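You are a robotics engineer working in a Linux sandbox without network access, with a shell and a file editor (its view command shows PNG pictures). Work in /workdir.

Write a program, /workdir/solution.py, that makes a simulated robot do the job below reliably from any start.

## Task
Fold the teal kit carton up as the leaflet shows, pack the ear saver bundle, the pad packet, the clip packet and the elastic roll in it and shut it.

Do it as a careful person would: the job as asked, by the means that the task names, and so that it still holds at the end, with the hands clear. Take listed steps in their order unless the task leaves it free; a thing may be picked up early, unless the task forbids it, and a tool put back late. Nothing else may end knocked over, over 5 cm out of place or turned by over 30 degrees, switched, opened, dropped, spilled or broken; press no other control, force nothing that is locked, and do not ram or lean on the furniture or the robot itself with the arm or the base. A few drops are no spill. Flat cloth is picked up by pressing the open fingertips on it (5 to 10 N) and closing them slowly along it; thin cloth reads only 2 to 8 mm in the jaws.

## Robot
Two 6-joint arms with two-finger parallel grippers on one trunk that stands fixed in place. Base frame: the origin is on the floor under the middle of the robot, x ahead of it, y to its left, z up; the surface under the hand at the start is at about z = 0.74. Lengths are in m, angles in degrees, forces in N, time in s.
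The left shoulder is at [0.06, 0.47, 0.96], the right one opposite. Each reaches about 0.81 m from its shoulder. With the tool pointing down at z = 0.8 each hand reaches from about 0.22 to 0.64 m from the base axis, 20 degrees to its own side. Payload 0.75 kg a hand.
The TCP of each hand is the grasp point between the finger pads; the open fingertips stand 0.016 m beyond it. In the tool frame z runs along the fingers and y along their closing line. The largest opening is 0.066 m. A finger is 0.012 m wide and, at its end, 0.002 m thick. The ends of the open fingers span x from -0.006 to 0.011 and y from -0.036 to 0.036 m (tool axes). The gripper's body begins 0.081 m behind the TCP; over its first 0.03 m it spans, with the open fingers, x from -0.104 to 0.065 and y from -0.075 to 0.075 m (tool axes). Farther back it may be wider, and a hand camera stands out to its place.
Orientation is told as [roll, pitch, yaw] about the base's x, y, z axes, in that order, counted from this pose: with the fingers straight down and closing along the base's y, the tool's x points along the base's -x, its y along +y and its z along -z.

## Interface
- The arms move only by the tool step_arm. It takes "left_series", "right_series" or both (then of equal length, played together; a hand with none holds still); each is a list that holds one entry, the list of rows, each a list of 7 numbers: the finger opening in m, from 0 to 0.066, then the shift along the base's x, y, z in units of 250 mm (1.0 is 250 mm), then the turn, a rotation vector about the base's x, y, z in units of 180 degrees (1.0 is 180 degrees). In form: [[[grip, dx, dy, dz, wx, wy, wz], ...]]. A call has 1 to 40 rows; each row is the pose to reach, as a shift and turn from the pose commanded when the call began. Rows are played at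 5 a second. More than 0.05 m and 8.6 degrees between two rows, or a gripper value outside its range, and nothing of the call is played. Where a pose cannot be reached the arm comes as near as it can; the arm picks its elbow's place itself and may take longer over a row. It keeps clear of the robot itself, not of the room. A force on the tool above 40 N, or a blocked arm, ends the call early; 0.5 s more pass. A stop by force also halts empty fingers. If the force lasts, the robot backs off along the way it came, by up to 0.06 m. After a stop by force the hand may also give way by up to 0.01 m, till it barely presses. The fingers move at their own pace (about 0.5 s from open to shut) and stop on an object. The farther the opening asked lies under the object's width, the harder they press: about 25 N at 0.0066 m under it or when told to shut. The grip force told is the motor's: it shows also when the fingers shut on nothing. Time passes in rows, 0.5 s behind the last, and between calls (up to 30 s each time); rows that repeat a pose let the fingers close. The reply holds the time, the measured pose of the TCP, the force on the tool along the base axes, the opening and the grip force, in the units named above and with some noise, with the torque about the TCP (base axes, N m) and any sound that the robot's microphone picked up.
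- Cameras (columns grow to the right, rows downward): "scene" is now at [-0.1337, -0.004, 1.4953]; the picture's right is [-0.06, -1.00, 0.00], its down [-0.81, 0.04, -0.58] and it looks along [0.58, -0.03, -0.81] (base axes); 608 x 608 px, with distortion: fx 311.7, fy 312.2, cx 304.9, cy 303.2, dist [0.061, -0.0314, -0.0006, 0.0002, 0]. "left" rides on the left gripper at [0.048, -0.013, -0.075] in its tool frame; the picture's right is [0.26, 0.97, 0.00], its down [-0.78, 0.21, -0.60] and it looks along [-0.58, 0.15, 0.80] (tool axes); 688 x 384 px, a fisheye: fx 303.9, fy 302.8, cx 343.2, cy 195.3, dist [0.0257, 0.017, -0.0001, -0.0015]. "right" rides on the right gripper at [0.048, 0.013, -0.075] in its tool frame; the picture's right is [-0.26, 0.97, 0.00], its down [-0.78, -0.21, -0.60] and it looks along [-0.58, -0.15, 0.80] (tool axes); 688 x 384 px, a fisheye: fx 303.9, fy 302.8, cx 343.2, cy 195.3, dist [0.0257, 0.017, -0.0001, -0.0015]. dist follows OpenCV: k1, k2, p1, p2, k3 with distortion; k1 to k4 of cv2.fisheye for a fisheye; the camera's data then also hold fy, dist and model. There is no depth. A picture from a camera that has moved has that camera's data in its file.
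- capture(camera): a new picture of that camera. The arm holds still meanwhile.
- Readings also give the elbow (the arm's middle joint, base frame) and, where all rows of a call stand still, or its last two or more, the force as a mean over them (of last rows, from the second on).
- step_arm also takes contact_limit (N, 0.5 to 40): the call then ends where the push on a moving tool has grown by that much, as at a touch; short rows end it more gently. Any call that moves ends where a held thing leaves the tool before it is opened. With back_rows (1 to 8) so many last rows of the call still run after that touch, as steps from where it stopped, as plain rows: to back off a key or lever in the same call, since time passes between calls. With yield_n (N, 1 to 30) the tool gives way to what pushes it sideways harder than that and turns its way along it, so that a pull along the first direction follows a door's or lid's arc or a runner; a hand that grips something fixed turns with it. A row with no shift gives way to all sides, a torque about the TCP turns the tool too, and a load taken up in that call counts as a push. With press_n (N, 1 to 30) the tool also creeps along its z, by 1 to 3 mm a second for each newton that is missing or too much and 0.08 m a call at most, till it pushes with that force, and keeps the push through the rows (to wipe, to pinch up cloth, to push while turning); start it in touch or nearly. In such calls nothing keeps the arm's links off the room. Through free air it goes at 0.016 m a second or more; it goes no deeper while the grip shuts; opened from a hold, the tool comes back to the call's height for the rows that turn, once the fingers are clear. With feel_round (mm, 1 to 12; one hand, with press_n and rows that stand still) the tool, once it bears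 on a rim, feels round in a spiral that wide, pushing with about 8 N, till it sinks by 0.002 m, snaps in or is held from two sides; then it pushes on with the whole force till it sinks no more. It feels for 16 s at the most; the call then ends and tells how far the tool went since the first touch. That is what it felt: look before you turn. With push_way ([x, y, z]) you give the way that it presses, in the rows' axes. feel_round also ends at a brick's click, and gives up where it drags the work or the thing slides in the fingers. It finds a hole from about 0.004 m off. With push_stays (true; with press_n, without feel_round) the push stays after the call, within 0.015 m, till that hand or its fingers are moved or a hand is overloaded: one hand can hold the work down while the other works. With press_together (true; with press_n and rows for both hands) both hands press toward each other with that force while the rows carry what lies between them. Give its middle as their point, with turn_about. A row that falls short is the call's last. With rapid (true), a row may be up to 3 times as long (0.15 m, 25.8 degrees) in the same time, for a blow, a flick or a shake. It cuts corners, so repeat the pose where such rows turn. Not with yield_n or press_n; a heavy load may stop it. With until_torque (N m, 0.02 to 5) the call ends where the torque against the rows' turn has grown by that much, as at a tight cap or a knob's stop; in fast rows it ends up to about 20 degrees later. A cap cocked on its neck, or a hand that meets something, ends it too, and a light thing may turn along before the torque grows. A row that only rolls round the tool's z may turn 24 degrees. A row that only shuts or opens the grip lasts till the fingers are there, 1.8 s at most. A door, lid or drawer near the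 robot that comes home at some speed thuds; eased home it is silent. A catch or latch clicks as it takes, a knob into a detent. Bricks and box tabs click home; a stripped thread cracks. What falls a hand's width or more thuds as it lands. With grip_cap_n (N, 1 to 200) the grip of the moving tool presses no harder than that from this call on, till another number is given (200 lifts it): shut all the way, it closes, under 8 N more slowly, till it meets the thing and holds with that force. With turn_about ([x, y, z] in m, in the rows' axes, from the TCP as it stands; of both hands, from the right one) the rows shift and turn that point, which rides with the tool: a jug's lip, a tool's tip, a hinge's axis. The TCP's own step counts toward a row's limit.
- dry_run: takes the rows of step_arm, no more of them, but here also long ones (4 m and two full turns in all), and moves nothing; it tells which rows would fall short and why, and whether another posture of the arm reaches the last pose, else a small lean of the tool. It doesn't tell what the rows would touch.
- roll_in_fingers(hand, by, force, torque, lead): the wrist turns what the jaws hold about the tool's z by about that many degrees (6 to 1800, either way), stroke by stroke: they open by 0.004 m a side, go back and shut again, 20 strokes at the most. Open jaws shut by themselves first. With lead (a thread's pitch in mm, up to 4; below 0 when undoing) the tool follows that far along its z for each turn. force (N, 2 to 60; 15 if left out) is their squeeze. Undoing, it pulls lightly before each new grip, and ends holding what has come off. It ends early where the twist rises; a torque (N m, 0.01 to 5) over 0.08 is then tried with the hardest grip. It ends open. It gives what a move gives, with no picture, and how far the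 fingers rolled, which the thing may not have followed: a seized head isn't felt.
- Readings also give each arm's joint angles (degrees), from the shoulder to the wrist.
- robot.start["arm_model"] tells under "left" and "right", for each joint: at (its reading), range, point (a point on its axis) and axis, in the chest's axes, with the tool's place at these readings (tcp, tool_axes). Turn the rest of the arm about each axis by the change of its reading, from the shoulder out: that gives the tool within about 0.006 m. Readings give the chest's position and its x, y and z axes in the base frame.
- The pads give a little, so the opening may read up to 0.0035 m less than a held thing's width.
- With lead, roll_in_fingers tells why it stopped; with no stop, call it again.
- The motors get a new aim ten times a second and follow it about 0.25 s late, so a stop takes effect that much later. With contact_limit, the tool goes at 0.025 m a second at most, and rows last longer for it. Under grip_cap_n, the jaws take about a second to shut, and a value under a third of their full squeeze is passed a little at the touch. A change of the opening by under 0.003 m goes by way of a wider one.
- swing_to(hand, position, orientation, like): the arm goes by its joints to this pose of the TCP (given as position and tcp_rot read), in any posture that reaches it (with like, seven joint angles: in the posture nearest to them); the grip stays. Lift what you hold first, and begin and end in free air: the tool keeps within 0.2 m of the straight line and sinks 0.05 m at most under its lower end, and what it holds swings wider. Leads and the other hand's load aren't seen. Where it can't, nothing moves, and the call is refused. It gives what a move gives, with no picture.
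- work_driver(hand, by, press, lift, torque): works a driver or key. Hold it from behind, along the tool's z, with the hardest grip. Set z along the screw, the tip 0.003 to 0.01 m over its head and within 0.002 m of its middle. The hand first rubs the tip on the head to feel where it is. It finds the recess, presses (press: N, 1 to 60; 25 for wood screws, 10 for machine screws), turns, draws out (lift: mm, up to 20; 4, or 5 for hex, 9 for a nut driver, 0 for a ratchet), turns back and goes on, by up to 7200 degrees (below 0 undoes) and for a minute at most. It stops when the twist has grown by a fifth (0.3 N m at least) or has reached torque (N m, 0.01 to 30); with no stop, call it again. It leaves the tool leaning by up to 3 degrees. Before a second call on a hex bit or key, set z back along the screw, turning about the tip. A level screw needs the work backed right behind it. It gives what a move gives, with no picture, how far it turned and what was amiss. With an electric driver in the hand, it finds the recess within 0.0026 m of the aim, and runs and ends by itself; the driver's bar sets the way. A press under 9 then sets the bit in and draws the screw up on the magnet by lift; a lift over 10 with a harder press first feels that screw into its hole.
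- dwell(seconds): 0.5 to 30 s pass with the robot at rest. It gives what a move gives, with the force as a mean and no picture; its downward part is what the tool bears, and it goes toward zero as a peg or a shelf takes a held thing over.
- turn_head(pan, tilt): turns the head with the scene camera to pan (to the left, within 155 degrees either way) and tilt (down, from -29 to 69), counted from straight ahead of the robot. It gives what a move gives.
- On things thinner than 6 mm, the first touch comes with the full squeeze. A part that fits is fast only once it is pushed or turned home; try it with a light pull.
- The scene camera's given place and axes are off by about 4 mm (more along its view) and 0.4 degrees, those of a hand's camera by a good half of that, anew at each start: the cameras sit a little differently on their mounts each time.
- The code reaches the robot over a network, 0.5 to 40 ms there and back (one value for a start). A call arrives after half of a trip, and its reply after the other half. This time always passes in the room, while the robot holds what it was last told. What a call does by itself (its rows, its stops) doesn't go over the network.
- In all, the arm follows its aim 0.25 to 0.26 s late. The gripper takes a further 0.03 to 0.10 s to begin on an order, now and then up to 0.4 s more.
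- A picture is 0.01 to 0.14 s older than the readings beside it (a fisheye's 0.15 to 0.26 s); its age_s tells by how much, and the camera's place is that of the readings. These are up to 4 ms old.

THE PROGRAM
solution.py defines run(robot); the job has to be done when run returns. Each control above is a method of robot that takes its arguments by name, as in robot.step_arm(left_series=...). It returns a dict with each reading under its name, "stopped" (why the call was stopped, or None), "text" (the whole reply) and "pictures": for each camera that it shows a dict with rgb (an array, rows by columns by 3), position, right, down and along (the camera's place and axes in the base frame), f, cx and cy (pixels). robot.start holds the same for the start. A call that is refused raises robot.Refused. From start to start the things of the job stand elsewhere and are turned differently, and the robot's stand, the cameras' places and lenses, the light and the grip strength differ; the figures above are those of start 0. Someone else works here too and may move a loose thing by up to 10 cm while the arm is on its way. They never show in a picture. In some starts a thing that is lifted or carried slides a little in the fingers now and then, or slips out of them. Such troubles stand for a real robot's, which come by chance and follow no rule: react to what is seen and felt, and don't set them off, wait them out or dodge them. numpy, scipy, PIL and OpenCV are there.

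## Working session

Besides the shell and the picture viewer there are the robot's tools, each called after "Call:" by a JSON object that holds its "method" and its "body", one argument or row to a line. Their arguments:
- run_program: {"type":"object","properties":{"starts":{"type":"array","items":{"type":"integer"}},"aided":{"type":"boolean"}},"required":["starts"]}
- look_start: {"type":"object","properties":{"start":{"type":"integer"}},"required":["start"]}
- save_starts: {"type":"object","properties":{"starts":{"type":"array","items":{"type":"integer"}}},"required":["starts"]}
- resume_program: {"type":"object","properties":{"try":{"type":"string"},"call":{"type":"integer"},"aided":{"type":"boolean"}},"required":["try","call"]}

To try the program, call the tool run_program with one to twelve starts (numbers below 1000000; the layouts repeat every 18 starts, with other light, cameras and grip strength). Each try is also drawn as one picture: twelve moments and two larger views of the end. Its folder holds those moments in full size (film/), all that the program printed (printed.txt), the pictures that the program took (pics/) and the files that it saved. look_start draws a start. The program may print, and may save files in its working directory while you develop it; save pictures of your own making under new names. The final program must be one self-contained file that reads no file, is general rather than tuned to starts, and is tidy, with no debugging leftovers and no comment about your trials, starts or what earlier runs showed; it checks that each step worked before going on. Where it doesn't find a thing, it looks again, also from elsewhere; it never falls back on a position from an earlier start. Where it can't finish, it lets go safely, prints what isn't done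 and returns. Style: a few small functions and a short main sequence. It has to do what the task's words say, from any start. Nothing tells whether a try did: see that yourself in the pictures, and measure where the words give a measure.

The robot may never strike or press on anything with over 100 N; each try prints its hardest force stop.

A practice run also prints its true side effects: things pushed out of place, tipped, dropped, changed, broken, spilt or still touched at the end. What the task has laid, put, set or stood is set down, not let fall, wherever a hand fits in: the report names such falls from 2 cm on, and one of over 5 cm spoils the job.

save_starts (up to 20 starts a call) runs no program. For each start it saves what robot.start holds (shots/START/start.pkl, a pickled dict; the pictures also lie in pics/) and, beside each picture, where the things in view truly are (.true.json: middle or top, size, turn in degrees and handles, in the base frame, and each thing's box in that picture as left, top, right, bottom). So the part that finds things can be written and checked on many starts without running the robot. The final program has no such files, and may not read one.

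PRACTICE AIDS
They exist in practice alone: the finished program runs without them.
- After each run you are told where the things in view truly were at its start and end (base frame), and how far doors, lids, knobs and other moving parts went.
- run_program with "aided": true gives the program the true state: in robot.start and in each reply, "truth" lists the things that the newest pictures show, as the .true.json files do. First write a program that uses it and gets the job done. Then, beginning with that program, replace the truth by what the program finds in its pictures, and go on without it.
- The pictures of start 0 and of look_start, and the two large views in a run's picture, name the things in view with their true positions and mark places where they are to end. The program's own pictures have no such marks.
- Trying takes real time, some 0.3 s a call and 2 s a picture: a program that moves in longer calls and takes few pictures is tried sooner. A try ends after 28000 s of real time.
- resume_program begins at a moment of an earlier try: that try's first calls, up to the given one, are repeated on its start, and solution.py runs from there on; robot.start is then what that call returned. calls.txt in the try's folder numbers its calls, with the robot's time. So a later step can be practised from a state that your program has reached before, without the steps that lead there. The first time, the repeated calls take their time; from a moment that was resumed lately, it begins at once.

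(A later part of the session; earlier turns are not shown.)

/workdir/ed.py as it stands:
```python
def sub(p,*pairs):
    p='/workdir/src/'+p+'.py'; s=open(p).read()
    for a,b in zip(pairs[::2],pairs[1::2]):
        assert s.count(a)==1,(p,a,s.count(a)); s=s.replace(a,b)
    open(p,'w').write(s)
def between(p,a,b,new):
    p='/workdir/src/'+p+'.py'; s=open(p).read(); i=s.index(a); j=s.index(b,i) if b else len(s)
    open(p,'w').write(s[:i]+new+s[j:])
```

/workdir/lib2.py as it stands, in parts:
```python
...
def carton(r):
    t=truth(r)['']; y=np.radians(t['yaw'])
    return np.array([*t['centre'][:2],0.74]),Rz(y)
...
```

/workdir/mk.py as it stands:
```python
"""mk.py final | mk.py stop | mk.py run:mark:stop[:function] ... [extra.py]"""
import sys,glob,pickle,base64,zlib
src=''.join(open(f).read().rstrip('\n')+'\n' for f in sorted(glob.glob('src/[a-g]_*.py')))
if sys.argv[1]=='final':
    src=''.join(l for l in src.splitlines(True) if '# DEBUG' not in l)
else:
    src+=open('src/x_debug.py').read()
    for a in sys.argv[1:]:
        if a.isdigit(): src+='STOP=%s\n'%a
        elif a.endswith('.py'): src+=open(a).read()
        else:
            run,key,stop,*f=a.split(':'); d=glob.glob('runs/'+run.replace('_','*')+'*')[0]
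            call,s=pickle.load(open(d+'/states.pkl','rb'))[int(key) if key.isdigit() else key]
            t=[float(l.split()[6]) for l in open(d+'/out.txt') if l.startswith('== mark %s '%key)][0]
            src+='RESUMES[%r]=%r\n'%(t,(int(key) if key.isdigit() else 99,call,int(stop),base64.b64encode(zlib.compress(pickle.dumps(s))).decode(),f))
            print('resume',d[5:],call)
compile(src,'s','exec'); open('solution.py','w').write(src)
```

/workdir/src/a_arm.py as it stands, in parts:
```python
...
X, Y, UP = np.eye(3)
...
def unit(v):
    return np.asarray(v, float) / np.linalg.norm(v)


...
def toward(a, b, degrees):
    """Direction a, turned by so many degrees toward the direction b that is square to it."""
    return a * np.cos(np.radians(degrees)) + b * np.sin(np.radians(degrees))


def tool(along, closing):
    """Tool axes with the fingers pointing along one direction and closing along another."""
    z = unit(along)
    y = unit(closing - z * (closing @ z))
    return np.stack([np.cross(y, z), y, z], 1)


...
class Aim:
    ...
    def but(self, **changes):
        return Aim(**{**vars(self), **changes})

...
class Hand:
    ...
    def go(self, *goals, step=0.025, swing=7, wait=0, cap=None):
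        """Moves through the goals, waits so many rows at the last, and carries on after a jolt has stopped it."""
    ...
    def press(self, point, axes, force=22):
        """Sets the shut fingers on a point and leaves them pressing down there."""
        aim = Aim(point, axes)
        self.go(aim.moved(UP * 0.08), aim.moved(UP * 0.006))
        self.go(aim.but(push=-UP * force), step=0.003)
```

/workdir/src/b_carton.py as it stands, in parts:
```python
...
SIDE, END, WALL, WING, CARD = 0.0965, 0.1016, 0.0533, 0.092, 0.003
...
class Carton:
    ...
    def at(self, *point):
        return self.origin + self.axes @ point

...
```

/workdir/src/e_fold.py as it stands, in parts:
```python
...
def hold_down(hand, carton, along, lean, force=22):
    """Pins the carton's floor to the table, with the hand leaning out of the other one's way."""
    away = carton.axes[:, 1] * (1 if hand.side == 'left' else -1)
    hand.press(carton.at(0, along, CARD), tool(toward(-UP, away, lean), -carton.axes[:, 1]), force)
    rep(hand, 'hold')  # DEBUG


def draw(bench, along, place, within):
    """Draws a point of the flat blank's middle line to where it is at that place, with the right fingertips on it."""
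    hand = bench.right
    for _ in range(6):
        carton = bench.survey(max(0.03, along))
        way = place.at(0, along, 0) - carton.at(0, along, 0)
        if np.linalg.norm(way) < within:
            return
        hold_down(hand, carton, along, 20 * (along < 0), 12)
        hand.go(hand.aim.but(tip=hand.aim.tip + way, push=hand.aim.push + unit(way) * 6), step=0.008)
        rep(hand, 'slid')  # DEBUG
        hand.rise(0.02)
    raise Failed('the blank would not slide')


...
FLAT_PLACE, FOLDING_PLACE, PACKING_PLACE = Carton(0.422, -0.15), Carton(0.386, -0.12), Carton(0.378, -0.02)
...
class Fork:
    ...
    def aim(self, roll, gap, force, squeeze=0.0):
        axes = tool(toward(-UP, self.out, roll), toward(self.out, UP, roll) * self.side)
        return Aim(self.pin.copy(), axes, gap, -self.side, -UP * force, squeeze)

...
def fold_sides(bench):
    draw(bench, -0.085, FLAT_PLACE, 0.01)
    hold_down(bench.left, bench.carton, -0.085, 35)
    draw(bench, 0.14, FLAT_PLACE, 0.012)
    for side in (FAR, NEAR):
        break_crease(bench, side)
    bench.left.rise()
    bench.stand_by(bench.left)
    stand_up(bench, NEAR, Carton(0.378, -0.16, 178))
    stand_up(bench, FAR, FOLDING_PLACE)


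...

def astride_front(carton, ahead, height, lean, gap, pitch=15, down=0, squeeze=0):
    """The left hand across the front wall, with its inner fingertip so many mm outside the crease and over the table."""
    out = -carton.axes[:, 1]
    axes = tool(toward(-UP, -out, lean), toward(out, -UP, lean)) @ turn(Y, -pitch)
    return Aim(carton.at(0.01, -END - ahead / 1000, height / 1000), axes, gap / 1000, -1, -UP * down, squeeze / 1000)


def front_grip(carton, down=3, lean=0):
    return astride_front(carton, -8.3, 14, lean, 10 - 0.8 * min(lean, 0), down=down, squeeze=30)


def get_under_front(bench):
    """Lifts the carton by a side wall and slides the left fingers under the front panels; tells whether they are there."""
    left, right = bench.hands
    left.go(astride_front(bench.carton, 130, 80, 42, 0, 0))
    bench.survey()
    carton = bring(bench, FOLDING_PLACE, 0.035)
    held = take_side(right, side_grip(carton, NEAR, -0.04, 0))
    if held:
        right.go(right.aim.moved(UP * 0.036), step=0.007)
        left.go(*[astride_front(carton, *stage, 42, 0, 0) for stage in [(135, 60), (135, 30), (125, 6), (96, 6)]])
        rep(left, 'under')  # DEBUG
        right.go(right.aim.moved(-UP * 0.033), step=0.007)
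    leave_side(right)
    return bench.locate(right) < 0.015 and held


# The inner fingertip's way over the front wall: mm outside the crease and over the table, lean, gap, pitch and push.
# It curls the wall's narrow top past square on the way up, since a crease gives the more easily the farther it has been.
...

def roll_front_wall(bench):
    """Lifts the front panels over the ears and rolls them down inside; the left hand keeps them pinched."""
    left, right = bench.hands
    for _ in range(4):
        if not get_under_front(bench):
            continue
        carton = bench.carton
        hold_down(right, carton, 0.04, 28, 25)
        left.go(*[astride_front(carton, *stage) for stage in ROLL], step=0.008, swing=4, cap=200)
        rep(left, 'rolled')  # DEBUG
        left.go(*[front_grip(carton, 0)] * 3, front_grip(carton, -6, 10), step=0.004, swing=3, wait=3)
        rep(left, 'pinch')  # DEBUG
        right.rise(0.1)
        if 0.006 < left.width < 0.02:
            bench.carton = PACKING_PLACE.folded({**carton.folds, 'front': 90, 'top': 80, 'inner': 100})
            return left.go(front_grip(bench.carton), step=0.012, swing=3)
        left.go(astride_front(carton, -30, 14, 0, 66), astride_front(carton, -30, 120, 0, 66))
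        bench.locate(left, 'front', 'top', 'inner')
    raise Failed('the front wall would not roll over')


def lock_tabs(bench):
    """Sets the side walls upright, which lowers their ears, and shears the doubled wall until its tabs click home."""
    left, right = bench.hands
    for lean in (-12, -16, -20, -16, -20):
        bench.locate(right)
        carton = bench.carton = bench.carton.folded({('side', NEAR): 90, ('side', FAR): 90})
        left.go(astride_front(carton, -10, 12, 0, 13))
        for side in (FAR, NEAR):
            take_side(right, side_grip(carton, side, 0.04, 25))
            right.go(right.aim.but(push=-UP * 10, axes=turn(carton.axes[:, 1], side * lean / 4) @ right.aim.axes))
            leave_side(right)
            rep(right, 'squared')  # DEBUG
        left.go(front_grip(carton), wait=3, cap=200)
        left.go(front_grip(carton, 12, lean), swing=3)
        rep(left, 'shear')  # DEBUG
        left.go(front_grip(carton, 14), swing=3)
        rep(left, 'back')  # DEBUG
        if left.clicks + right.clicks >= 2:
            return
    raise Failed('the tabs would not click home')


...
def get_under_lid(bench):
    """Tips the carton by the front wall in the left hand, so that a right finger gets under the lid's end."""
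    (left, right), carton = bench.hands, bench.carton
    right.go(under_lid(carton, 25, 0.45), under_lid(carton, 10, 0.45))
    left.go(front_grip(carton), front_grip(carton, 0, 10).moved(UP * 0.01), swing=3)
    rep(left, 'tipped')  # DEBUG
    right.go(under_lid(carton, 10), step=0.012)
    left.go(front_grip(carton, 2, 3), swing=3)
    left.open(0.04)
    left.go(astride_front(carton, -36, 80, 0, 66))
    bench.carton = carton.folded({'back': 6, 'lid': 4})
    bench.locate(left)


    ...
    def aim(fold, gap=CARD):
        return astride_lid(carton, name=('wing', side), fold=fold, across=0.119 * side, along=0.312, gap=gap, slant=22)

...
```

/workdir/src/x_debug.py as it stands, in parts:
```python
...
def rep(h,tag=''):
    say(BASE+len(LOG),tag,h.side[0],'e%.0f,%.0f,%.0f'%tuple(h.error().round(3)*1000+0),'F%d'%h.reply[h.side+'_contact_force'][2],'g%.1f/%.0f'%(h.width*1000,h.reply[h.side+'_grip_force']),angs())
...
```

```bash
cd /workdir; python3 - <<'E'
from ed import *
between('e_fold',"# The inner fingertip's way over the front wall",'def roll_front_wall',"""# The inner fingertip's way at the front wall: mm outside the crease and over the table, lean, gap, pitch and push.
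# The shut fingers first curl the wall's narrow top, since a crease gives the more easily the farther it has been.
# Then the outer finger lifts the wall, and the inner one rolls the rest down inside it.
CURL = [(94, 26, 45, 0), (84, 42, 36, 0), (66, 48, 18, 0), (48, 50, 15, 0), (28, 44, 15, 0), (80, 60, 40, 0)]
LIFT = [*[(78, 80, 50, 66)] * 3, (26, 53, 50, 66, 0, 3), (5, 53, 50, 66, 0, 3), (-2, 70, 50, 66), (-10, 90, 56, 66), (-22, 106, 65, 66)]
ROLL = [(-34, 88, 52, 60, 5), (-38, 73, 44, 56, 10), (-44, 58, 27, 51, 15, 3), *[(-44, 44, 15, 45, 15, 10)] * 3,
        (-37, 30, 5, 36, 15, 8), (-26, 20, 0, 26, 15, 2), (-17, 16, 0, 18, 15)]


""")
sub('e_fold',"lean, gap, pitch=15, down=0, squeeze=0)","lean, gap, pitch=0, down=0, squeeze=0)",
"10 - 0.8 * min(lean, 0), down=down, squeeze=30)","10 - 0.8 * min(lean, 0), 15, down, 30)",
"130, 80, 42, 0, 0))","130, 80, 42, 0))","*stage, 42, 0, 0)","*stage, 42, 0)",
"for stage in ROLL]","for stage in CURL + LIFT + ROLL]",
"astride_front(carton, -10, 12, 0, 13)","astride_front(carton, -10, 12, 0, 13, 15)",
"astride_front(carton, -36, 80, 0, 66)","astride_front(carton, -36, 80, 0, 66, 15)")
E
grep -n astride_front src/*.py | cut -c1-170
cat > ex.py <<'E'
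def roll(b):
    left,right=b.hands
    get_under_front(b); c=b.carton
    hold_down(right,c,0.04,28,25)
    last=None
    for s in CURL+LIFT+ROLL:
        if s==last: continue
        last=s
        left.go(astride_front(c,*s),step=0.008,swing=4,cap=200); rep(left,str(s))
E
python3 mk.py 101_111:5:5:roll ex.py
```

```text
src/e_fold.py:263:def astride_front(carton, ahead, height, lean, gap, pitch=0, down=0, squeeze=0):
src/e_fold.py:271:    return astride_front(carton, -8.3, 14, lean, 10 - 0.8 * min(lean, 0), 15, down, 30)
src/e_fold.py:277:    left.go(astride_front(bench.carton, 130, 80, 42, 0))
src/e_fold.py:283:        left.go(*[astride_front(carton, *stage, 42, 0) for stage in [(135, 60), (135, 30), (125, 6), (96, 6)]])
src/e_fold.py:307:        left.go(*[astride_front(carton, *stage) for stage in CURL + LIFT + ROLL], step=0.008, swing=4, cap=200)
src/e_fold.py:315:        left.go(astride_front(carton, -30, 14, 0, 66), astride_front(carton, -30, 120, 0, 66))
src/e_fold.py:326:        left.go(astride_front(carton, -10, 12, 0, 13, 15))
src/e_fold.py:384:    left.go(astride_front(carton, -36, 80, 0, 66, 15))
src/e_fold.py:410:        left.go(*[astride_front(bench.carton, -25, height, 0, 45) for height in (80, 14)])
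resume 101_start111 226
```

Call:
{"method": "resume_program", "body": {
  "try": "101_start111",
  "call": 226,
  "aided": true
}}

```text
start 111: the program ran to its end; ended at 498 s after 50 calls; force stops 0; side effects: kit box is still touched; kit box front is still touched; kit box inner is still touched; picture: runs/106_start111/film.png
truly, at the start (base frame, m): teal kit carton middle [0.389, -0.296, 0.741], turned 169.0 degrees; ear saver bundle middle [0.234, 0.028, 0.75], turned -80.0 degrees; teal kit carton inside top [0.389, -0.298, 0.743], turned 169.0 degrees; pad packet middle [0.474, 0.028, 0.751], turned -176.0 degrees; clip packet middle [0.318, 0.253, 0.751], turned -86.0 degrees; elastic roll middle [0.369, 0.02, 0.75], turned 156.0 degrees; teal kit carton right side middle [0.269, -0.272, 0.741], turned to 0.0 degrees (shut 90.0, open 0.0); teal kit carton back wall middle [0.364, -0.422, 0.741], turned to -0.0 degrees (shut 90.0, open 0.0); teal kit carton front wall middle [0.415, -0.17, 0.741], turned to -0.0 degrees (shut 90.0, open 0.0); teal kit carton inner wall middle [0.426, -0.112, 0.741], turned to 0.0 degrees (shut 90.0, open 0.0); teal kit carton left side middle [0.51, -0.32, 0.741], turned to 0.0 degrees (shut 90.0, open 0.0); teal kit carton right back ear middle [0.244, -0.397, 0.741], turned to 0.0 degrees (shut 90.0, open 0.0); teal kit carton right front ear middle [0.294, -0.147, 0.741], turned to -0.0 degrees (shut 90.0, open 0.0); teal kit carton wall top middle [0.421, -0.141, 0.741], turned to -0.0 degrees (shut 90.0, open 0.0); teal kit carton left back ear middle [0.485, -0.445, 0.741], turned to 0.0 degrees (shut 90.0, open 0.0); teal kit carton left front ear middle [0.535, -0.195, 0.741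], turned to -0.0 degrees (shut 90.0, open 0.0)
truly, at the end (base frame, m): teal kit carton middle [0.384, -0.132, 0.741], turned 178.0 degrees; ear saver bundle middle [0.289, 0.178, 0.75], turned -76.0 degrees; teal kit carton inside top [0.384, -0.134, 0.743], turned 178.0 degrees; pad packet middle [0.475, 0.156, 0.751], turned 91.0 degrees; clip packet middle [0.318, 0.253, 0.751], turned -86.0 degrees; elastic roll middle [0.368, 0.173, 0.75], turned 125.0 degrees; teal kit carton inner wall middle [0.387, -0.045, 0.769], turned to 64.4 degrees (shut 90.0, open 0.0); teal kit carton front wall middle [0.388, -0.03, 0.768], turned to 88.9 degrees (shut 90.0, open 0.0); teal kit carton wall top middle [0.388, -0.033, 0.794], turned to 95.8 degrees (shut 90.0, open 0.0); teal kit carton right front ear middle [0.32, -0.031, 0.768], turned to 89.6 degrees (shut 90.0, open 0.0); teal kit carton back wall middle [0.379, -0.26, 0.741], turned to 0.1 degrees (shut 90.0, open 0.0); teal kit carton right back ear middle [0.313, -0.226, 0.768], turned to 92.0 degrees (shut 90.0, open 0.0); teal kit carton left back ear middle [0.447, -0.232, 0.768], turned to 91.5 degrees (shut 90.0, open 0.0); teal kit carton left front ear middle [0.455, -0.036, 0.768], turned to 89.6 degrees (shut 90.0, open 0.0); teal kit carton right side middle [0.287, -0.128, 0.768], turned to 89.9 degrees (shut 90.0, open 0.0); teal kit carton left side middle [0.48, -0.136, 0.768], turned to 89.9 degrees (shut 90.0, open 0.0)
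truly, parts that move: teal kit carton right side turns from 90 (shut) to 0 (open) degrees: 0 at the start, 0 to 90 on the way, 89.9 at the end; teal kit carton back wall turns from 90 (shut) to 0 (open) degrees: -0 at the start, -0.3 to 1.3 on the way, 0.1 at the end; teal kit carton front wall turns from 90 (shut) to 0 (open) degrees: -0 at the start, -0 to 90.2 on the way, 88.9 at the end; teal kit carton inner wall turns from 90 (shut) to 0 (open) degrees: 0 at the start, -0.1 to 64.4 on the way, 64.4 at the end; teal kit carton left side turns from 90 (shut) to 0 (open) degrees: 0 at the start, 0 to 91.5 on the way, 89.9 at the end; teal kit carton right back ear turns from 90 (shut) to 0 (open) degrees: 0 at the start, 0 to 92.6 on the way, 92 at the end; teal kit carton right front ear turns from 90 (shut) to 0 (open) degrees: -0 at the start, -0 to 101.5 on the way, 89.6 at the end; teal kit carton wall top turns from 90 (shut) to 0 (open) degrees: -0 at the start, -0.1 to 104.1 on the way, 95.8 at the end
```

```bash
cd /workdir; cat runs/106*/out.txt | cut -c1-170
```

```text
232 see 379,-120/180.3 err -1,2/0.3
236 under l e2,5,-2 F0 g0.0/23 rfe=78 lbe=92 rbe=92 ls=82 rs=82 lfe=80 C380,-127,761/179/8
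241 see 379,-128/179.4 err -2,2/0.4
243 hold r e-1,0,-1 F17 g0.0/22 rs=88 wt=3 fw=6 iw=3 C380,-131,741/179/0
244 (94, 26, 45, 0) l e-2,7,-9 F-3 g0.0/22 wt=7 fw=8 iw=7 
245 (84, 42, 36, 0) l e1,5,-4 F1 g0.0/22 wt=26 iw=15 
246 (66, 48, 18, 0) l e1,2,1 F1 g0.0/22 wt=58 fw=4 
247 (48, 50, 15, 0) l e1,2,1 F1 g0.0/22 wt=80 iw=11 C381,-133,741/179/0
248 (28, 44, 15, 0) l e2,3,1 F0 g0.0/22 wt=104 fw=6 
249 (80, 60, 40, 0) l e-1,1,-4 F-4 g0.0/22 wt=52 fw=1 iw=1 
250 (78, 80, 50, 66) l e1,-1,-1 F-2 g66.0/0 
251 (26, 53, 50, 66, 0, 3) l e0,2,-2 F4 g65.8/0 
252 (5, 53, 50, 66, 0, 3) l e3,4,-2 F2 g65.6/0 
253 (-2, 70, 50, 66) l e1,5,-13 F-7 g66.0/0 fw=11 
254 (-10, 90, 56, 66) l e2,5,-11 F-3 g66.0/0 rs=85 fw=36 
255 (-22, 106, 65, 66) l e2,4,-6 F-4 g66.0/0 rfe=86 ls=80 rs=82 fw=73 lfe=86 
256 (-34, 88, 52, 60, 5) l e3,1,-3 F0 g60.4/2 rfe=88 wt=61 fw=80 lfe=87 
257 (-38, 73, 44, 56, 10) l e2,1,-2 F0 g56.6/1 ls=83 rs=84 wt=75 iw=6 lfe=91 
258 (-44, 58, 27, 51, 15, 3) l e2,0,3 F2 g51.0/1 rfe=102 ls=86 rs=86 wt=76 fw=90 iw=8 lfe=105 
259 (-44, 44, 15, 45, 15, 10) l e2,3,0 F6 g45.6/2 rfe=90 ls=92 rs=90 wt=94 fw=88 iw=20 lfe=95 
STOP 5 stopped in row 3 (left hand): the held thing left the tool; the commanded pose i
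264 (-37, 30, 5, 36, 15, 8) l e-4,2,-1 F4 g36.8/1 ls=90 wt=97 iw=40 lfe=90 
STOP 4 stopped in row 4 (left hand): the held thing left the tool; the commanded pose i
STOP 1 stopped in row 1 (left hand): the held thing left the tool; the commanded pose i
275 (-26, 20, 0, 26, 15, 2) l e0,0,2 F7 g26.2/4 fw=90 iw=57 C384,-131,741/178/0
276 (-17, 16, 0, 18, 15) l e0,-3,6 F0 g20.8/15 iw=64 
```

```bash
cd /workdir; python3 - <<'E'
from ed import *
sub('e_fold',"""    away = carton.axes[:, 1] * (1 if hand.side == 'left' else -1)
    hand.press(carton.at(0, along, CARD), tool(toward(-UP, away, lean), -carton.axes[:, 1]), force)
""","""    hand.press(carton.at(0, along, CARD), tool(toward(-UP, -Y if hand.side == 'left' else Y, lean), Y), force)
""","hold_down(hand, carton, along, 20 * (along < 0), 12)","hold_down(hand, carton, along, 20 * (along < 0), force)",
"def draw(bench, along, place, within):","def draw(bench, along, place, within, force):",
"unit(way) * 6)","unit(way) * force / 2)",
"""    draw(bench, -0.085, FLAT_PLACE, 0.01)
    hold_down(bench.left, bench.carton, -0.085, 35)
    draw(bench, 0.14, FLAT_PLACE, 0.012)
""","""    draw(bench, -0.085, FLAT_PLACE, 0.01, 12)
    hold_down(bench.left, bench.carton, -0.085, 35, 11)
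    draw(bench, 0.14, FLAT_PLACE, 0.012, 19)
    bench.left.go(bench.left.aim.but(push=-UP * 22))
""","astride_front(carton, -30, 14, 0, 66), astride_front(carton, -30, 120, 0, 66)","*[astride_front(carton, -30, height, 0, 66, 15) for height in (14, 120)]",
"-25, height, 0, 45)","-25, height, 0, 45, 15)","LIFT = [*[(78, 80, 50, 66)] * 3,","LIFT = [(78, 80, 50, 66),")
E
python3 mk.py 99
```

```text
(no output)
```

Call:
{"method": "run_program", "body": {
  "starts": [110,112,113,114,115,116,117,118,121,122,124,125],
  "aided": true
}}

```text
start 110: the program ran to its end; ended at 896 s after 466 calls; force stops 3, the hardest at 40 N; side effects: none; picture: runs/107_start110/film.png
truly, at the start (base frame, m): teal kit carton middle [0.467, -0.305, 0.741], turned 160.0 degrees; ear saver bundle middle [0.326, 0.008, 0.75], turned -115.0 degrees; teal kit carton inside top [0.466, -0.306, 0.743], turned 160.0 degrees; pad packet middle [0.608, 0.105, 0.751], turned -16.0 degrees; clip packet middle [0.49, 0.074, 0.751], turned 0.0 degrees; elastic roll middle [0.497, -0.011, 0.75], turned -36.0 degrees; teal kit carton right side middle [0.351, -0.262, 0.741], turned to 0.0 degrees (shut 90.0, open 0.0); teal kit carton right front ear middle [0.396, -0.143, 0.741], turned to -0.0 degrees (shut 90.0, open 0.0); wide pad middle [0.295, 0.23, 0.749], turned -85.0 degrees; teal kit carton front wall middle [0.511, -0.184, 0.741], turned to -0.0 degrees (shut 90.0, open 0.0); teal kit carton wall top middle [0.522, -0.156, 0.741], turned to -0.0 degrees (shut 90.0, open 0.0); teal kit carton right back ear middle [0.308, -0.382, 0.741], turned to 0.0 degrees (shut 90.0, open 0.0); teal kit carton inner wall middle [0.532, -0.129, 0.741], turned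 to 0.0 degrees (shut 90.0, open 0.0); wide pad middle [0.295, 0.3, 0.749], turned -88.0 degrees; teal kit carton back wall middle [0.423, -0.425, 0.741], turned to -0.0 degrees (shut 90.0, open 0.0); chin guard middle [0.441, 0.34, 0.747], turned -88.0 degrees
truly, at the end (base frame, m): teal kit carton middle [0.361, -0.012, 0.741], turned 178.0 degrees; teal kit carton inside top [0.361, -0.014, 0.743], turned 178.0 degrees; wide pad middle [0.295, 0.37, 0.749], turned -94.0 degrees; wide pad middle [0.295, 0.44, 0.749], turned -87.0 degrees; temple pad middle [0.35, 0.43, 0.749], turned -93.0 degrees; temple pad middle [0.35, 0.365, 0.749], turned -86.0 degrees; wide pad middle [0.295, 0.3, 0.749], turned -88.0 degrees; chin guard middle [0.441, 0.34, 0.747], turned -88.0 degrees; wide pad middle [0.295, 0.23, 0.749], turned -85.0 degrees; shield visor middle [0.543, 0.327, 0.82], turned -69.0 degrees; teal kit carton back wall middle [0.358, -0.114, 0.768], turned to 87.7 degrees (shut 90.0, open 0.0); teal kit carton wall top middle [0.364, 0.087, 0.794], turned to 91.0 degrees (shut 90.0, open 0.0); teal kit carton front wall middle [0.364, 0.09, 0.768], turned to 89.5 degrees (shut 90.0, open 0.0); teal kit carton inner wall middle [0.364, 0.083, 0.768], turned to 88.2 degrees (shut 90.0, open 0.0); teal kit carton lid flap middle [0.363, 0.078, 0.769], turned to 86.6 degrees (shut 90.0, open 0.0); teal kit carton lid middle [0.361, -0.019, 0.793], turned to 93.2 degrees (shut 90.0, open 0.0)
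truly, parts that move: teal kit carton right side turns from 90 (shut) to 0 (open) degrees: 0 at the start, -0.1 to 147.6 on the way, 91.1 at the end; teal kit carton right front ear turns from 90 (shut) to 0 (open) degrees: -0 at the start, -26.6 to 151 on the way, 89.6 at the end; teal kit carton front wall turns from 90 (shut) to 0 (open) degrees: -0 at the start, -0 to 90.5 on the way, 89.5 at the end; teal kit carton wall top turns from 90 (shut) to 0 (open) degrees: -0 at the start, -0.1 to 91.2 on the way, 91 at the end; teal kit carton right back ear turns from 90 (shut) to 0 (open) degrees: 0 at the start, -27 to 172 on the way, 89.5 at the end; teal kit carton inner wall turns from 90 (shut) to 0 (open) degrees: 0 at the start, -0.1 to 110.1 on the way, 88.2 at the end; teal kit carton back wall turns from 90 (shut) to 0 (open) degrees: -0 at the start, -3.3 to 90.5 on the way, 87.7 at the end; teal kit carton right lid wing turns from 90 (shut) to 0 (open) degrees: 0 at the start, 0 to 171.7 on the way, 98.8 at the end

start 112: the program ran to its end; ended at 1052 s after 667 calls; force stops 1, the hardest at 40 N; side effects: none; picture: runs/107_start112/film.png
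truly, at the start (base frame, m): teal kit carton middle [0.319, -0.191, 0.741], turned 176.0 degrees; ear saver bundle middle [0.409, 0.223, 0.75], turned -7.0 degrees; teal kit carton inside top [0.319, -0.193, 0.743], turned 176.0 degrees; pad packet middle [0.515, 0.031, 0.751], turned 90.0 degrees; clip packet middle [0.273, 0.116, 0.751], turned -52.0 degrees; elastic roll middle [0.437, 0.118, 0.75], turned 30.0 degrees; teal kit carton left side middle [0.442, -0.199, 0.741], turned to 0.0 degrees (shut 90.0, open 0.0); teal kit carton left front ear middle [0.45, -0.072, 0.741], turned to -0.0 degrees (shut 90.0, open 0.0); teal kit carton front wall middle [0.327, -0.063, 0.741], turned to -0.0 degrees (shut 90.0, open 0.0); teal kit carton wall top middle [0.329, -0.034, 0.741], turned to -0.0 degrees (shut 90.0, open 0.0); teal kit carton inner wall middle [0.331, -0.004, 0.741], turned to 0.0 degrees (shut 90.0, open 0.0); teal kit carton left back ear middle [0.434, -0.326, 0.741], turned to 0.0 degrees (shut 90.0, open 0.0); teal kit carton back wall middle [0.311, -0.319, 0.741], turned to -0.0 degrees (shut 90.0, open 0.0); teal kit carton right side middle [0.196, -0.184, 0.741], turned to 0.0 degrees (shut 90.0, open 0.0); teal kit carton right front ear middle [0.205, -0.056, 0.741], turned to -0.0 degrees (shut 90.0, open 0.0); teal kit carton right back ear middle [0.189, -0.311, 0.741], turned to 0.0 degrees (shut 90.0, open 0.0)
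truly, at the end (base frame, m): teal kit carton middle [0.387, -0.099, 0.741], turned 177.0 degrees; ear saver bundle middle [0.388, -0.044, 0.753], turned 0.0 degrees; teal kit carton inside top [0.387, -0.101, 0.743], turned 177.0 degrees; pad packet middle [0.357, -0.106, 0.754], turned 90.0 degrees; clip packet middle [0.286, 0.161, 0.751], turned -90.0 degrees; elastic roll middle [0.419, 0.176, 0.75], turned -59.0 degrees; wide pad middle [0.245, 0.28, 0.749], turned -85.0 degrees; teal kit carton lid flap middle [0.367, -0.438, 0.834], turned to 69.3 degrees (shut 90.0, open 0.0); teal kit carton right lid wing middle [0.284, -0.336, 0.806], turned to 99.7 degrees (shut 90.0, open 0.0); wide pad middle [0.245, 0.35, 0.749], turned -88.0 degrees; teal kit carton lid middle [0.373, -0.344, 0.785], turned to -2.1 degrees (shut 90.0, open 0.0); teal kit carton wall top middle [0.393, -0.001, 0.794], turned to 91.3 degrees (shut 90.0, open 0.0); teal kit carton front wall middle [0.393, 0.002, 0.768], turned to 89.5 degrees (shut 90.0, open 0.0); teal kit carton inner wall middle [0.393, -0.005, 0.768], turned to 88.0 degrees (shut 90.0, open 0.0); teal kit carton left lid wing middle [0.461, -0.347, 0.806], turned to 99.6 degrees (shut 90.0, open 0.0); temple pad middle [0.3, 0.415, 0.749], turned -86.0 degrees
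truly, parts that move: teal kit carton left side turns from 90 (shut) to 0 (open) degrees: 0 at the start, -0.3 to 144.4 on the way, 90.6 at the end; teal kit carton left front ear turns from 90 (shut) to 0 (open) degrees: -0 at the start, -18.1 to 153.6 on the way, 89.6 at the end; teal kit carton front wall turns from 90 (shut) to 0 (open) degrees: -0 at the start, -0 to 90.5 on the way, 89.5 at the end; teal kit carton wall top turns from 90 (shut) to 0 (open) degrees: -0 at the start, -0.1 to 95.2 on the way, 91.3 at the end; teal kit carton inner wall turns from 90 (shut) to 0 (open) degrees: 0 at the start, -0.1 to 109.9 on the way, 88 at the end; teal kit carton left back ear turns from 90 (shut) to 0 (open) degrees: 0 at the start, -18.4 to 172 on the way, 89.5 at the end; teal kit carton back wall turns from 90 (shut) to 0 (open) degrees: -0 at the start, -2.8 to 83.3 on the way, 18.2 at the end; teal kit carton right side turns from 90 (shut) to 0 (open) degrees: 0 at the start, -0.1 to 149.2 on the way, 91.2 at the end

start 113: the program ran to its end; ended at 891 s after 450 calls; force stops 0; side effects: fs visor tipped; fs visor was pushed out of place; picture: runs/107_start113/film.png
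truly, at the start (base frame, m): teal kit carton middle [0.374, -0.347, 0.741], turned 174.0 degrees; ear saver bundle middle [0.441, 0.112, 0.75], turned -64.0 degrees; teal kit carton inside top [0.374, -0.349, 0.743], turned 174.0 degrees; pad packet middle [0.442, -0.023, 0.751], turned -1.0 degrees; clip packet middle [0.54, -0.014, 0.751], turned -126.0 degrees; elastic roll middle [0.345, -0.071, 0.75], turned 86.0 degrees; teal kit carton inner wall middle [0.395, -0.161, 0.741], turned to -0.0 degrees (shut 90.0, open 0.0); teal kit carton wall top middle [0.391, -0.19, 0.741], turned to -0.0 degrees (shut 90.0, open 0.0); wide pad middle [0.295, 0.23, 0.749], turned -85.0 degrees; teal kit carton front wall middle [0.388, -0.22, 0.741], turned to -0.0 degrees (shut 90.0, open 0.0); teal kit carton right front ear middle [0.266, -0.207, 0.741], turned to -0.0 degrees (shut 90.0, open 0.0); teal kit carton right side middle [0.252, -0.334, 0.741], turned to 0.0 degrees (shut 90.0, open 0.0); wide pad middle [0.295, 0.3, 0.749], turned -88.0 degrees; teal kit carton left side middle [0.496, -0.361, 0.741], turned to 0.0 degrees (shut 90.0, open 0.0); teal kit carton left front ear middle [0.51, -0.234, 0.741], turned to -0.0 degrees (shut 90.0, open 0.0); teal kit carton back wall middle [0.36, -0.475, 0.741], turned to -0.0 degrees (shut 90.0, open 0.0)
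truly, at the end (base frame, m): teal kit carton middle [0.38, -0.022, 0.741], turned 178.0 degrees; teal kit carton inside top [0.38, -0.024, 0.743], turned 178.0 degrees; wide pad middle [0.295, 0.37, 0.749], turned -94.0 degrees; wide pad middle [0.295, 0.44, 0.749], turned -87.0 degrees; temple pad middle [0.35, 0.365, 0.749], turned -86.0 degrees; temple pad middle [0.35, 0.43, 0.749], turned -93.0 degrees; wide pad middle [0.295, 0.3, 0.749], turned -88.0 degrees; chin guard middle [0.43, 0.344, 0.747], turned -87.0 degrees; wide pad middle [0.295, 0.23, 0.749], turned -85.0 degrees; teal kit carton back wall middle [0.376, -0.125, 0.768], turned to 87.7 degrees (shut 90.0, open 0.0); teal kit carton wall top middle [0.384, 0.076, 0.795], turned to 90.5 degrees (shut 90.0, open 0.0); shield visor middle [0.614, 0.355, 0.772], turned -122.0 degrees; teal kit carton front wall middle [0.384, 0.079, 0.768], turned to 89.5 degrees (shut 90.0, open 0.0); teal kit carton inner wall middle [0.384, 0.072, 0.768], turned to 88.7 degrees (shut 90.0, open 0.0); teal kit carton lid flap middle [0.384, 0.068, 0.77], turned to 86.9 degrees (shut 90.0, open 0.0); teal kit carton lid middle [0.38, -0.029, 0.793], turned to 92.9 degrees (shut 90.0, open 0.0)
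truly, parts that move: teal kit carton inner wall turns from 90 (shut) to 0 (open) degrees: -0 at the start, -0.1 to 109.7 on the way, 88.7 at the end; teal kit carton wall top turns from 90 (shut) to 0 (open) degrees: -0 at the start, -0.1 to 95.7 on the way, 90.5 at the end; teal kit carton front wall turns from 90 (shut) to 0 (open) degrees: -0 at the start, -0 to 90.5 on the way, 89.5 at the end; teal kit carton right front ear turns from 90 (shut) to 0 (open) degrees: -0 at the start, -43.8 to 148.5 on the way, 89.6 at the end; teal kit carton right side turns from 90 (shut) to 0 (open) degrees: 0 at the start, -0.1 to 152.3 on the way, 90.7 at the end; teal kit carton left side turns from 90 (shut) to 0 (open) degrees: 0 at the start, -0.1 to 144.9 on the way, 89.9 at the end; teal kit carton left front ear turns from 90 (shut) to 0 (open) degrees: -0 at the start, -19.5 to 152 on the way, 89.6 at the end; teal kit carton back wall turns from 90 (shut) to 0 (open) degrees: -0 at the start, -3.5 to 90.5 on the way, 87.7 at the end

start 114: the program ran to its end; ended at 785 s after 396 calls; force stops 1, the hardest at 40 N; side effects: none; picture: runs/107_start114/film.png
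truly, at the start (base frame, m): teal kit carton middle [0.304, -0.138, 0.741], turned -179.0 degrees; ear saver bundle middle [0.243, 0.178, 0.75], turned -84.0 degrees; teal kit carton inside top [0.304, -0.14, 0.743], turned -179.0 degrees; pad packet middle [0.488, 0.204, 0.751], turned -149.0 degrees; clip packet middle [0.389, 0.292, 0.751], turned 84.0 degrees; elastic roll middle [0.558, 0.021, 0.75], turned 102.0 degrees; teal kit carton inner wall middle [0.3, 0.049, 0.741], turned to 0.0 degrees (shut 90.0, open 0.0); teal kit carton front wall middle [0.301, -0.01, 0.741], turned to -0.0 degrees (shut 90.0, open 0.0); teal kit carton wall top middle [0.301, 0.02, 0.741], turned to -0.0 degrees (shut 90.0, open 0.0); teal kit carton right side middle [0.18, -0.14, 0.741], turned to -0.0 degrees (shut 90.0, open 0.0); teal kit carton right front ear middle [0.178, -0.013, 0.741], turned to -0.0 degrees (shut 90.0, open 0.0); wide pad middle [0.245, 0.38, 0.749], turned -85.0 degrees; teal kit carton left front ear middle [0.424, -0.009, 0.741], turned to -0.0 degrees (shut 90.0, open 0.0); teal kit carton left side middle [0.427, -0.136, 0.741], turned to 0.0 degrees (shut 90.0, open 0.0); teal kit carton back wall middle [0.306, -0.267, 0.741], turned to -0.0 degrees (shut 90.0, open 0.0); teal kit carton right back ear middle [0.183, -0.268, 0.741], turned to 0.0 degrees (shut 90.0, open 0.0)
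truly, at the end (base frame, m): teal kit carton middle [0.378, -0.006, 0.741], turned 180.0 degrees; teal kit carton inside top [0.378, -0.008, 0.743], turned 180.0 degrees; wide pad middle [0.245, 0.38, 0.749], turned -85.0 degrees; wide pad middle [0.245, 0.45, 0.749], turned -88.0 degrees; temple pad middle [0.3, 0.515, 0.749], turned -86.0 degrees; wide pad middle [0.245, 0.52, 0.749], turned -94.0 degrees; chin guard middle [0.391, 0.49, 0.747], turned -88.0 degrees; shield visor middle [0.499, 0.49, 0.82], turned -93.0 degrees; temple pad middle [0.3, 0.58, 0.749], turned -93.0 degrees; wide pad middle [0.245, 0.59, 0.749], turned -87.0 degrees; teal kit carton back wall middle [0.378, -0.109, 0.768], turned to 87.8 degrees (shut 90.0, open 0.0); teal kit carton wall top middle [0.379, 0.092, 0.795], turned to 88.1 degrees (shut 90.0, open 0.0); teal kit carton front wall middle [0.379, 0.095, 0.768], turned to 89.5 degrees (shut 90.0, open 0.0); teal kit carton inner wall middle [0.379, 0.088, 0.769], turned to 91.1 degrees (shut 90.0, open 0.0); teal kit carton lid middle [0.378, -0.013, 0.792], turned to 93.5 degrees (shut 90.0, open 0.0); teal kit carton right lid wing middle [0.291, -0.01, 0.772], turned to 101.7 degrees (shut 90.0, open 0.0)
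truly, parts that move: teal kit carton inner wall turns from 90 (shut) to 0 (open) degrees: 0 at the start, -0.1 to 109.8 on the way, 91.1 at the end; teal kit carton front wall turns from 90 (shut) to 0 (open) degrees: -0 at the start, -0 to 90.5 on the way, 89.5 at the end; teal kit carton wall top turns from 90 (shut) to 0 (open) degrees: -0 at the start, -0.1 to 94.8 on the way, 88.1 at the end; teal kit carton right side turns from 90 (shut) to 0 (open) degrees: -0 at the start, -0 to 148.3 on the way, 91.1 at the end; teal kit carton right front ear turns from 90 (shut) to 0 (open) degrees: -0 at the start, -28.2 to 151.5 on the way, 89.6 at the end; teal kit carton left front ear turns from 90 (shut) to 0 (open) degrees: -0 at the start, -15.7 to 151.5 on the way, 89.6 at the end; teal kit carton left side turns from 90 (shut) to 0 (open) degrees: 0 at the start, -0.1 to 143.4 on the way, 89.9 at the end; teal kit carton back wall turns from 90 (shut) to 0 (open) degrees: -0 at the start, -2.5 to 90.5 on the way, 87.8 at the end

start 115: the program ran to its end; ended at 57 s after 42 calls; force stops 0; side effects: none; picture: runs/107_start115/film.png
truly, at the start (base frame, m): teal kit carton middle [0.392, -0.112, 0.741], turned 157.0 degrees; ear saver bundle middle [0.268, 0.258, 0.75], turned 41.0 degrees; teal kit carton inside top [0.392, -0.113, 0.743], turned 157.0 degrees; pad packet middle [0.545, 0.148, 0.751], turned -6.0 degrees; clip packet middle [0.456, 0.219, 0.751], turned -101.0 degrees; elastic roll middle [0.308, 0.144, 0.75], turned 180.0 degrees; teal kit carton right side middle [0.279, -0.064, 0.741], turned to 0.0 degrees (shut 90.0, open 0.0); teal kit carton right front ear middle [0.329, 0.054, 0.741], turned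 to -0.0 degrees (shut 90.0, open 0.0); teal kit carton front wall middle [0.442, 0.006, 0.741], turned to -0.0 degrees (shut 90.0, open 0.0); teal kit carton wall top middle [0.454, 0.034, 0.741], turned to -0.0 degrees (shut 90.0, open 0.0); teal kit carton inner wall middle [0.465, 0.061, 0.741], turned to 0.0 degrees (shut 90.0, open 0.0); teal kit carton right back ear middle [0.229, -0.182, 0.741], turned to 0.0 degrees (shut 90.0, open 0.0); teal kit carton back wall middle [0.343, -0.23, 0.741], turned to -0.0 degrees (shut 90.0, open 0.0); teal kit carton left side middle [0.506, -0.16, 0.741], turned to 0.0 degrees (shut 90.0, open 0.0); teal kit carton left front ear middle [0.555, -0.042, 0.741], turned to -0.0 degrees (shut 90.0, open 0.0); wide pad middle [0.245, 0.38, 0.749], turned -85.0 degrees
truly, at the end (base frame, m): teal kit carton middle [0.392, -0.112, 0.741], turned 157.0 degrees; ear saver bundle middle [0.268, 0.258, 0.75], turned 41.0 degrees; teal kit carton inside top [0.392, -0.113, 0.743], turned 157.0 degrees; pad packet middle [0.545, 0.148, 0.751], turned -6.0 degrees; clip packet middle [0.456, 0.219, 0.751], turned -101.0 degrees; elastic roll middle [0.308, 0.144, 0.75], turned 180.0 degrees; wide pad middle [0.245, 0.38, 0.749], turned -85.0 degrees; wide pad middle [0.245, 0.45, 0.749], turned -88.0 degrees; teal kit carton lid middle [0.295, -0.343, 0.741], turned to 0.0 degrees (shut 90.0, open 0.0); teal kit carton lid flap middle [0.249, -0.452, 0.741], turned to 0.0 degrees (shut 90.0, open 0.0); temple pad middle [0.3, 0.515, 0.749], turned -86.0 degrees; teal kit carton left lid wing middle [0.397, -0.391, 0.741], turned to 0.0 degrees (shut 90.0, open 0.0); chin guard middle [0.391, 0.49, 0.747], turned -88.0 degrees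; wide pad middle [0.245, 0.52, 0.749], turned -94.0 degrees; shield visor middle [0.499, 0.49, 0.82], turned -93.0 degrees; teal kit carton right lid wing middle [0.189, -0.303, 0.741], turned to 0.0 degrees (shut 90.0, open 0.0)
truly, parts that move: teal kit carton right side turns from 90 (shut) to 0 (open) degrees: 0 at the start, 0 to 0 on the way, 0 at the end; teal kit carton right front ear turns from 90 (shut) to 0 (open) degrees: -0 at the start, -0 to -0 on the way, -0 at the end; teal kit carton front wall turns from 90 (shut) to 0 (open) degrees: -0 at the start, -0 to -0 on the way, -0 at the end; teal kit carton wall top turns from 90 (shut) to 0 (open) degrees: -0 at the start, -0 to -0 on the way, -0 at the end; teal kit carton inner wall turns from 90 (shut) to 0 (open) degrees: 0 at the start, 0 to 0 on the way, 0 at the end; teal kit carton right back ear turns from 90 (shut) to 0 (open) degrees: 0 at the start, 0 to 0 on the way, 0 at the end; teal kit carton back wall turns from 90 (shut) to 0 (open) degrees: -0 at the start, -0 to -0 on the way, -0 at the end; teal kit carton left side turns from 90 (shut) to 0 (open) degrees: 0 at the start, 0 to 0 on the way, 0 at the end

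start 116: the program ran to its end; ended at 797 s after 410 calls; force stops 5, the hardest at 40 N; side effects: fs visor is still touched; picture: runs/107_start116/film.png
truly, at the start (base frame, m): teal kit carton middle [0.487, -0.317, 0.741], turned -175.0 degrees; ear saver bundle middle [0.326, 0.026, 0.75], turned 69.0 degrees; teal kit carton inside top [0.487, -0.319, 0.743], turned -175.0 degrees; pad packet middle [0.435, 0.163, 0.751], turned -114.0 degrees; clip packet middle [0.591, 0.047, 0.751], turned 133.0 degrees; elastic roll middle [0.506, 0.036, 0.75], turned 82.0 degrees; teal kit carton right side middle [0.364, -0.328, 0.741], turned to 0.0 degrees (shut 90.0, open 0.0); teal kit carton front wall middle [0.476, -0.189, 0.741], turned to -0.0 degrees (shut 90.0, open 0.0); teal kit carton right front ear middle [0.354, -0.201, 0.741], turned to -0.0 degrees (shut 90.0, open 0.0); teal kit carton back wall middle [0.498, -0.445, 0.741], turned to -0.0 degrees (shut 90.0, open 0.0); teal kit carton right back ear middle [0.375, -0.455, 0.741], turned to 0.0 degrees (shut 90.0, open 0.0); teal kit carton wall top middle [0.474, -0.16, 0.741], turned to -0.0 degrees (shut 90.0, open 0.0); wide pad middle [0.295, 0.23, 0.749], turned -85.0 degrees; teal kit carton left side middle [0.61, -0.307, 0.741], turned to 0.0 degrees (shut 90.0, open 0.0); teal kit carton inner wall middle [0.471, -0.13, 0.741], turned to 0.0 degrees (shut 90.0, open 0.0); teal kit carton left front ear middle [0.599, -0.18, 0.741], turned to -0.0 degrees (shut 90.0, open 0.0)
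truly, at the end (base frame, m): teal kit carton middle [0.377, -0.02, 0.741], turned 178.0 degrees; ear saver bundle middle [0.377, 0.03, 0.753], turned 179.0 degrees; teal kit carton inside top [0.377, -0.022, 0.743], turned 178.0 degrees; pad packet middle [0.421, -0.032, 0.754], turned -90.0 degrees; clip packet middle [0.337, -0.071, 0.754], turned 90.0 degrees; elastic roll middle [0.513, 0.225, 0.75], turned -38.0 degrees; teal kit carton lid flap middle [0.368, -0.358, 0.836], turned to 69.7 degrees (shut 90.0, open 0.0); shield visor middle [0.569, 0.36, 0.828], turned -107.0 degrees; chin guard middle [0.441, 0.34, 0.747], turned -88.0 degrees; teal kit carton wall top middle [0.38, 0.079, 0.794], turned to 92.1 degrees (shut 90.0, open 0.0); teal kit carton front wall middle [0.38, 0.082, 0.768], turned to 89.5 degrees (shut 90.0, open 0.0); teal kit carton inner wall middle [0.38, 0.075, 0.768], turned to 87.2 degrees (shut 90.0, open 0.0); teal kit carton right lid wing middle [0.281, -0.259, 0.807], turned to 97.0 degrees (shut 90.0, open 0.0); teal kit carton lid middle [0.37, -0.264, 0.786], turned to -1.5 degrees (shut 90.0, open 0.0); teal kit carton left side middle [0.474, -0.023, 0.768], turned to 90.2 degrees (shut 90.0, open 0.0); wide pad middle [0.295, 0.23, 0.749], turned -85.0 degrees
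truly, parts that move: teal kit carton right side turns from 90 (shut) to 0 (open) degrees: 0 at the start, -0.1 to 149.2 on the way, 91.3 at the end; teal kit carton front wall turns from 90 (shut) to 0 (open) degrees: -0 at the start, -0 to 90.7 on the way, 89.5 at the end; teal kit carton right front ear turns from 90 (shut) to 0 (open) degrees: -0 at the start, -31.2 to 150.7 on the way, 89.6 at the end; teal kit carton back wall turns from 90 (shut) to 0 (open) degrees: -0 at the start, -2.9 to 82.4 on the way, 18.3 at the end; teal kit carton right back ear turns from 90 (shut) to 0 (open) degrees: 0 at the start, -31.6 to 172 on the way, 90.3 at the end; teal kit carton wall top turns from 90 (shut) to 0 (open) degrees: -0 at the start, -0.1 to 96.5 on the way, 92.1 at the end; teal kit carton left side turns from 90 (shut) to 0 (open) degrees: 0 at the start, -0.1 to 144 on the way, 90.2 at the end; teal kit carton inner wall turns from 90 (shut) to 0 (open) degrees: 0 at the start, -0.1 to 109.7 on the way, 87.2 at the end

start 117: the program ran to its end; ended at 787 s after 402 calls; force stops 0; side effects: none; picture: runs/107_start117/film.png
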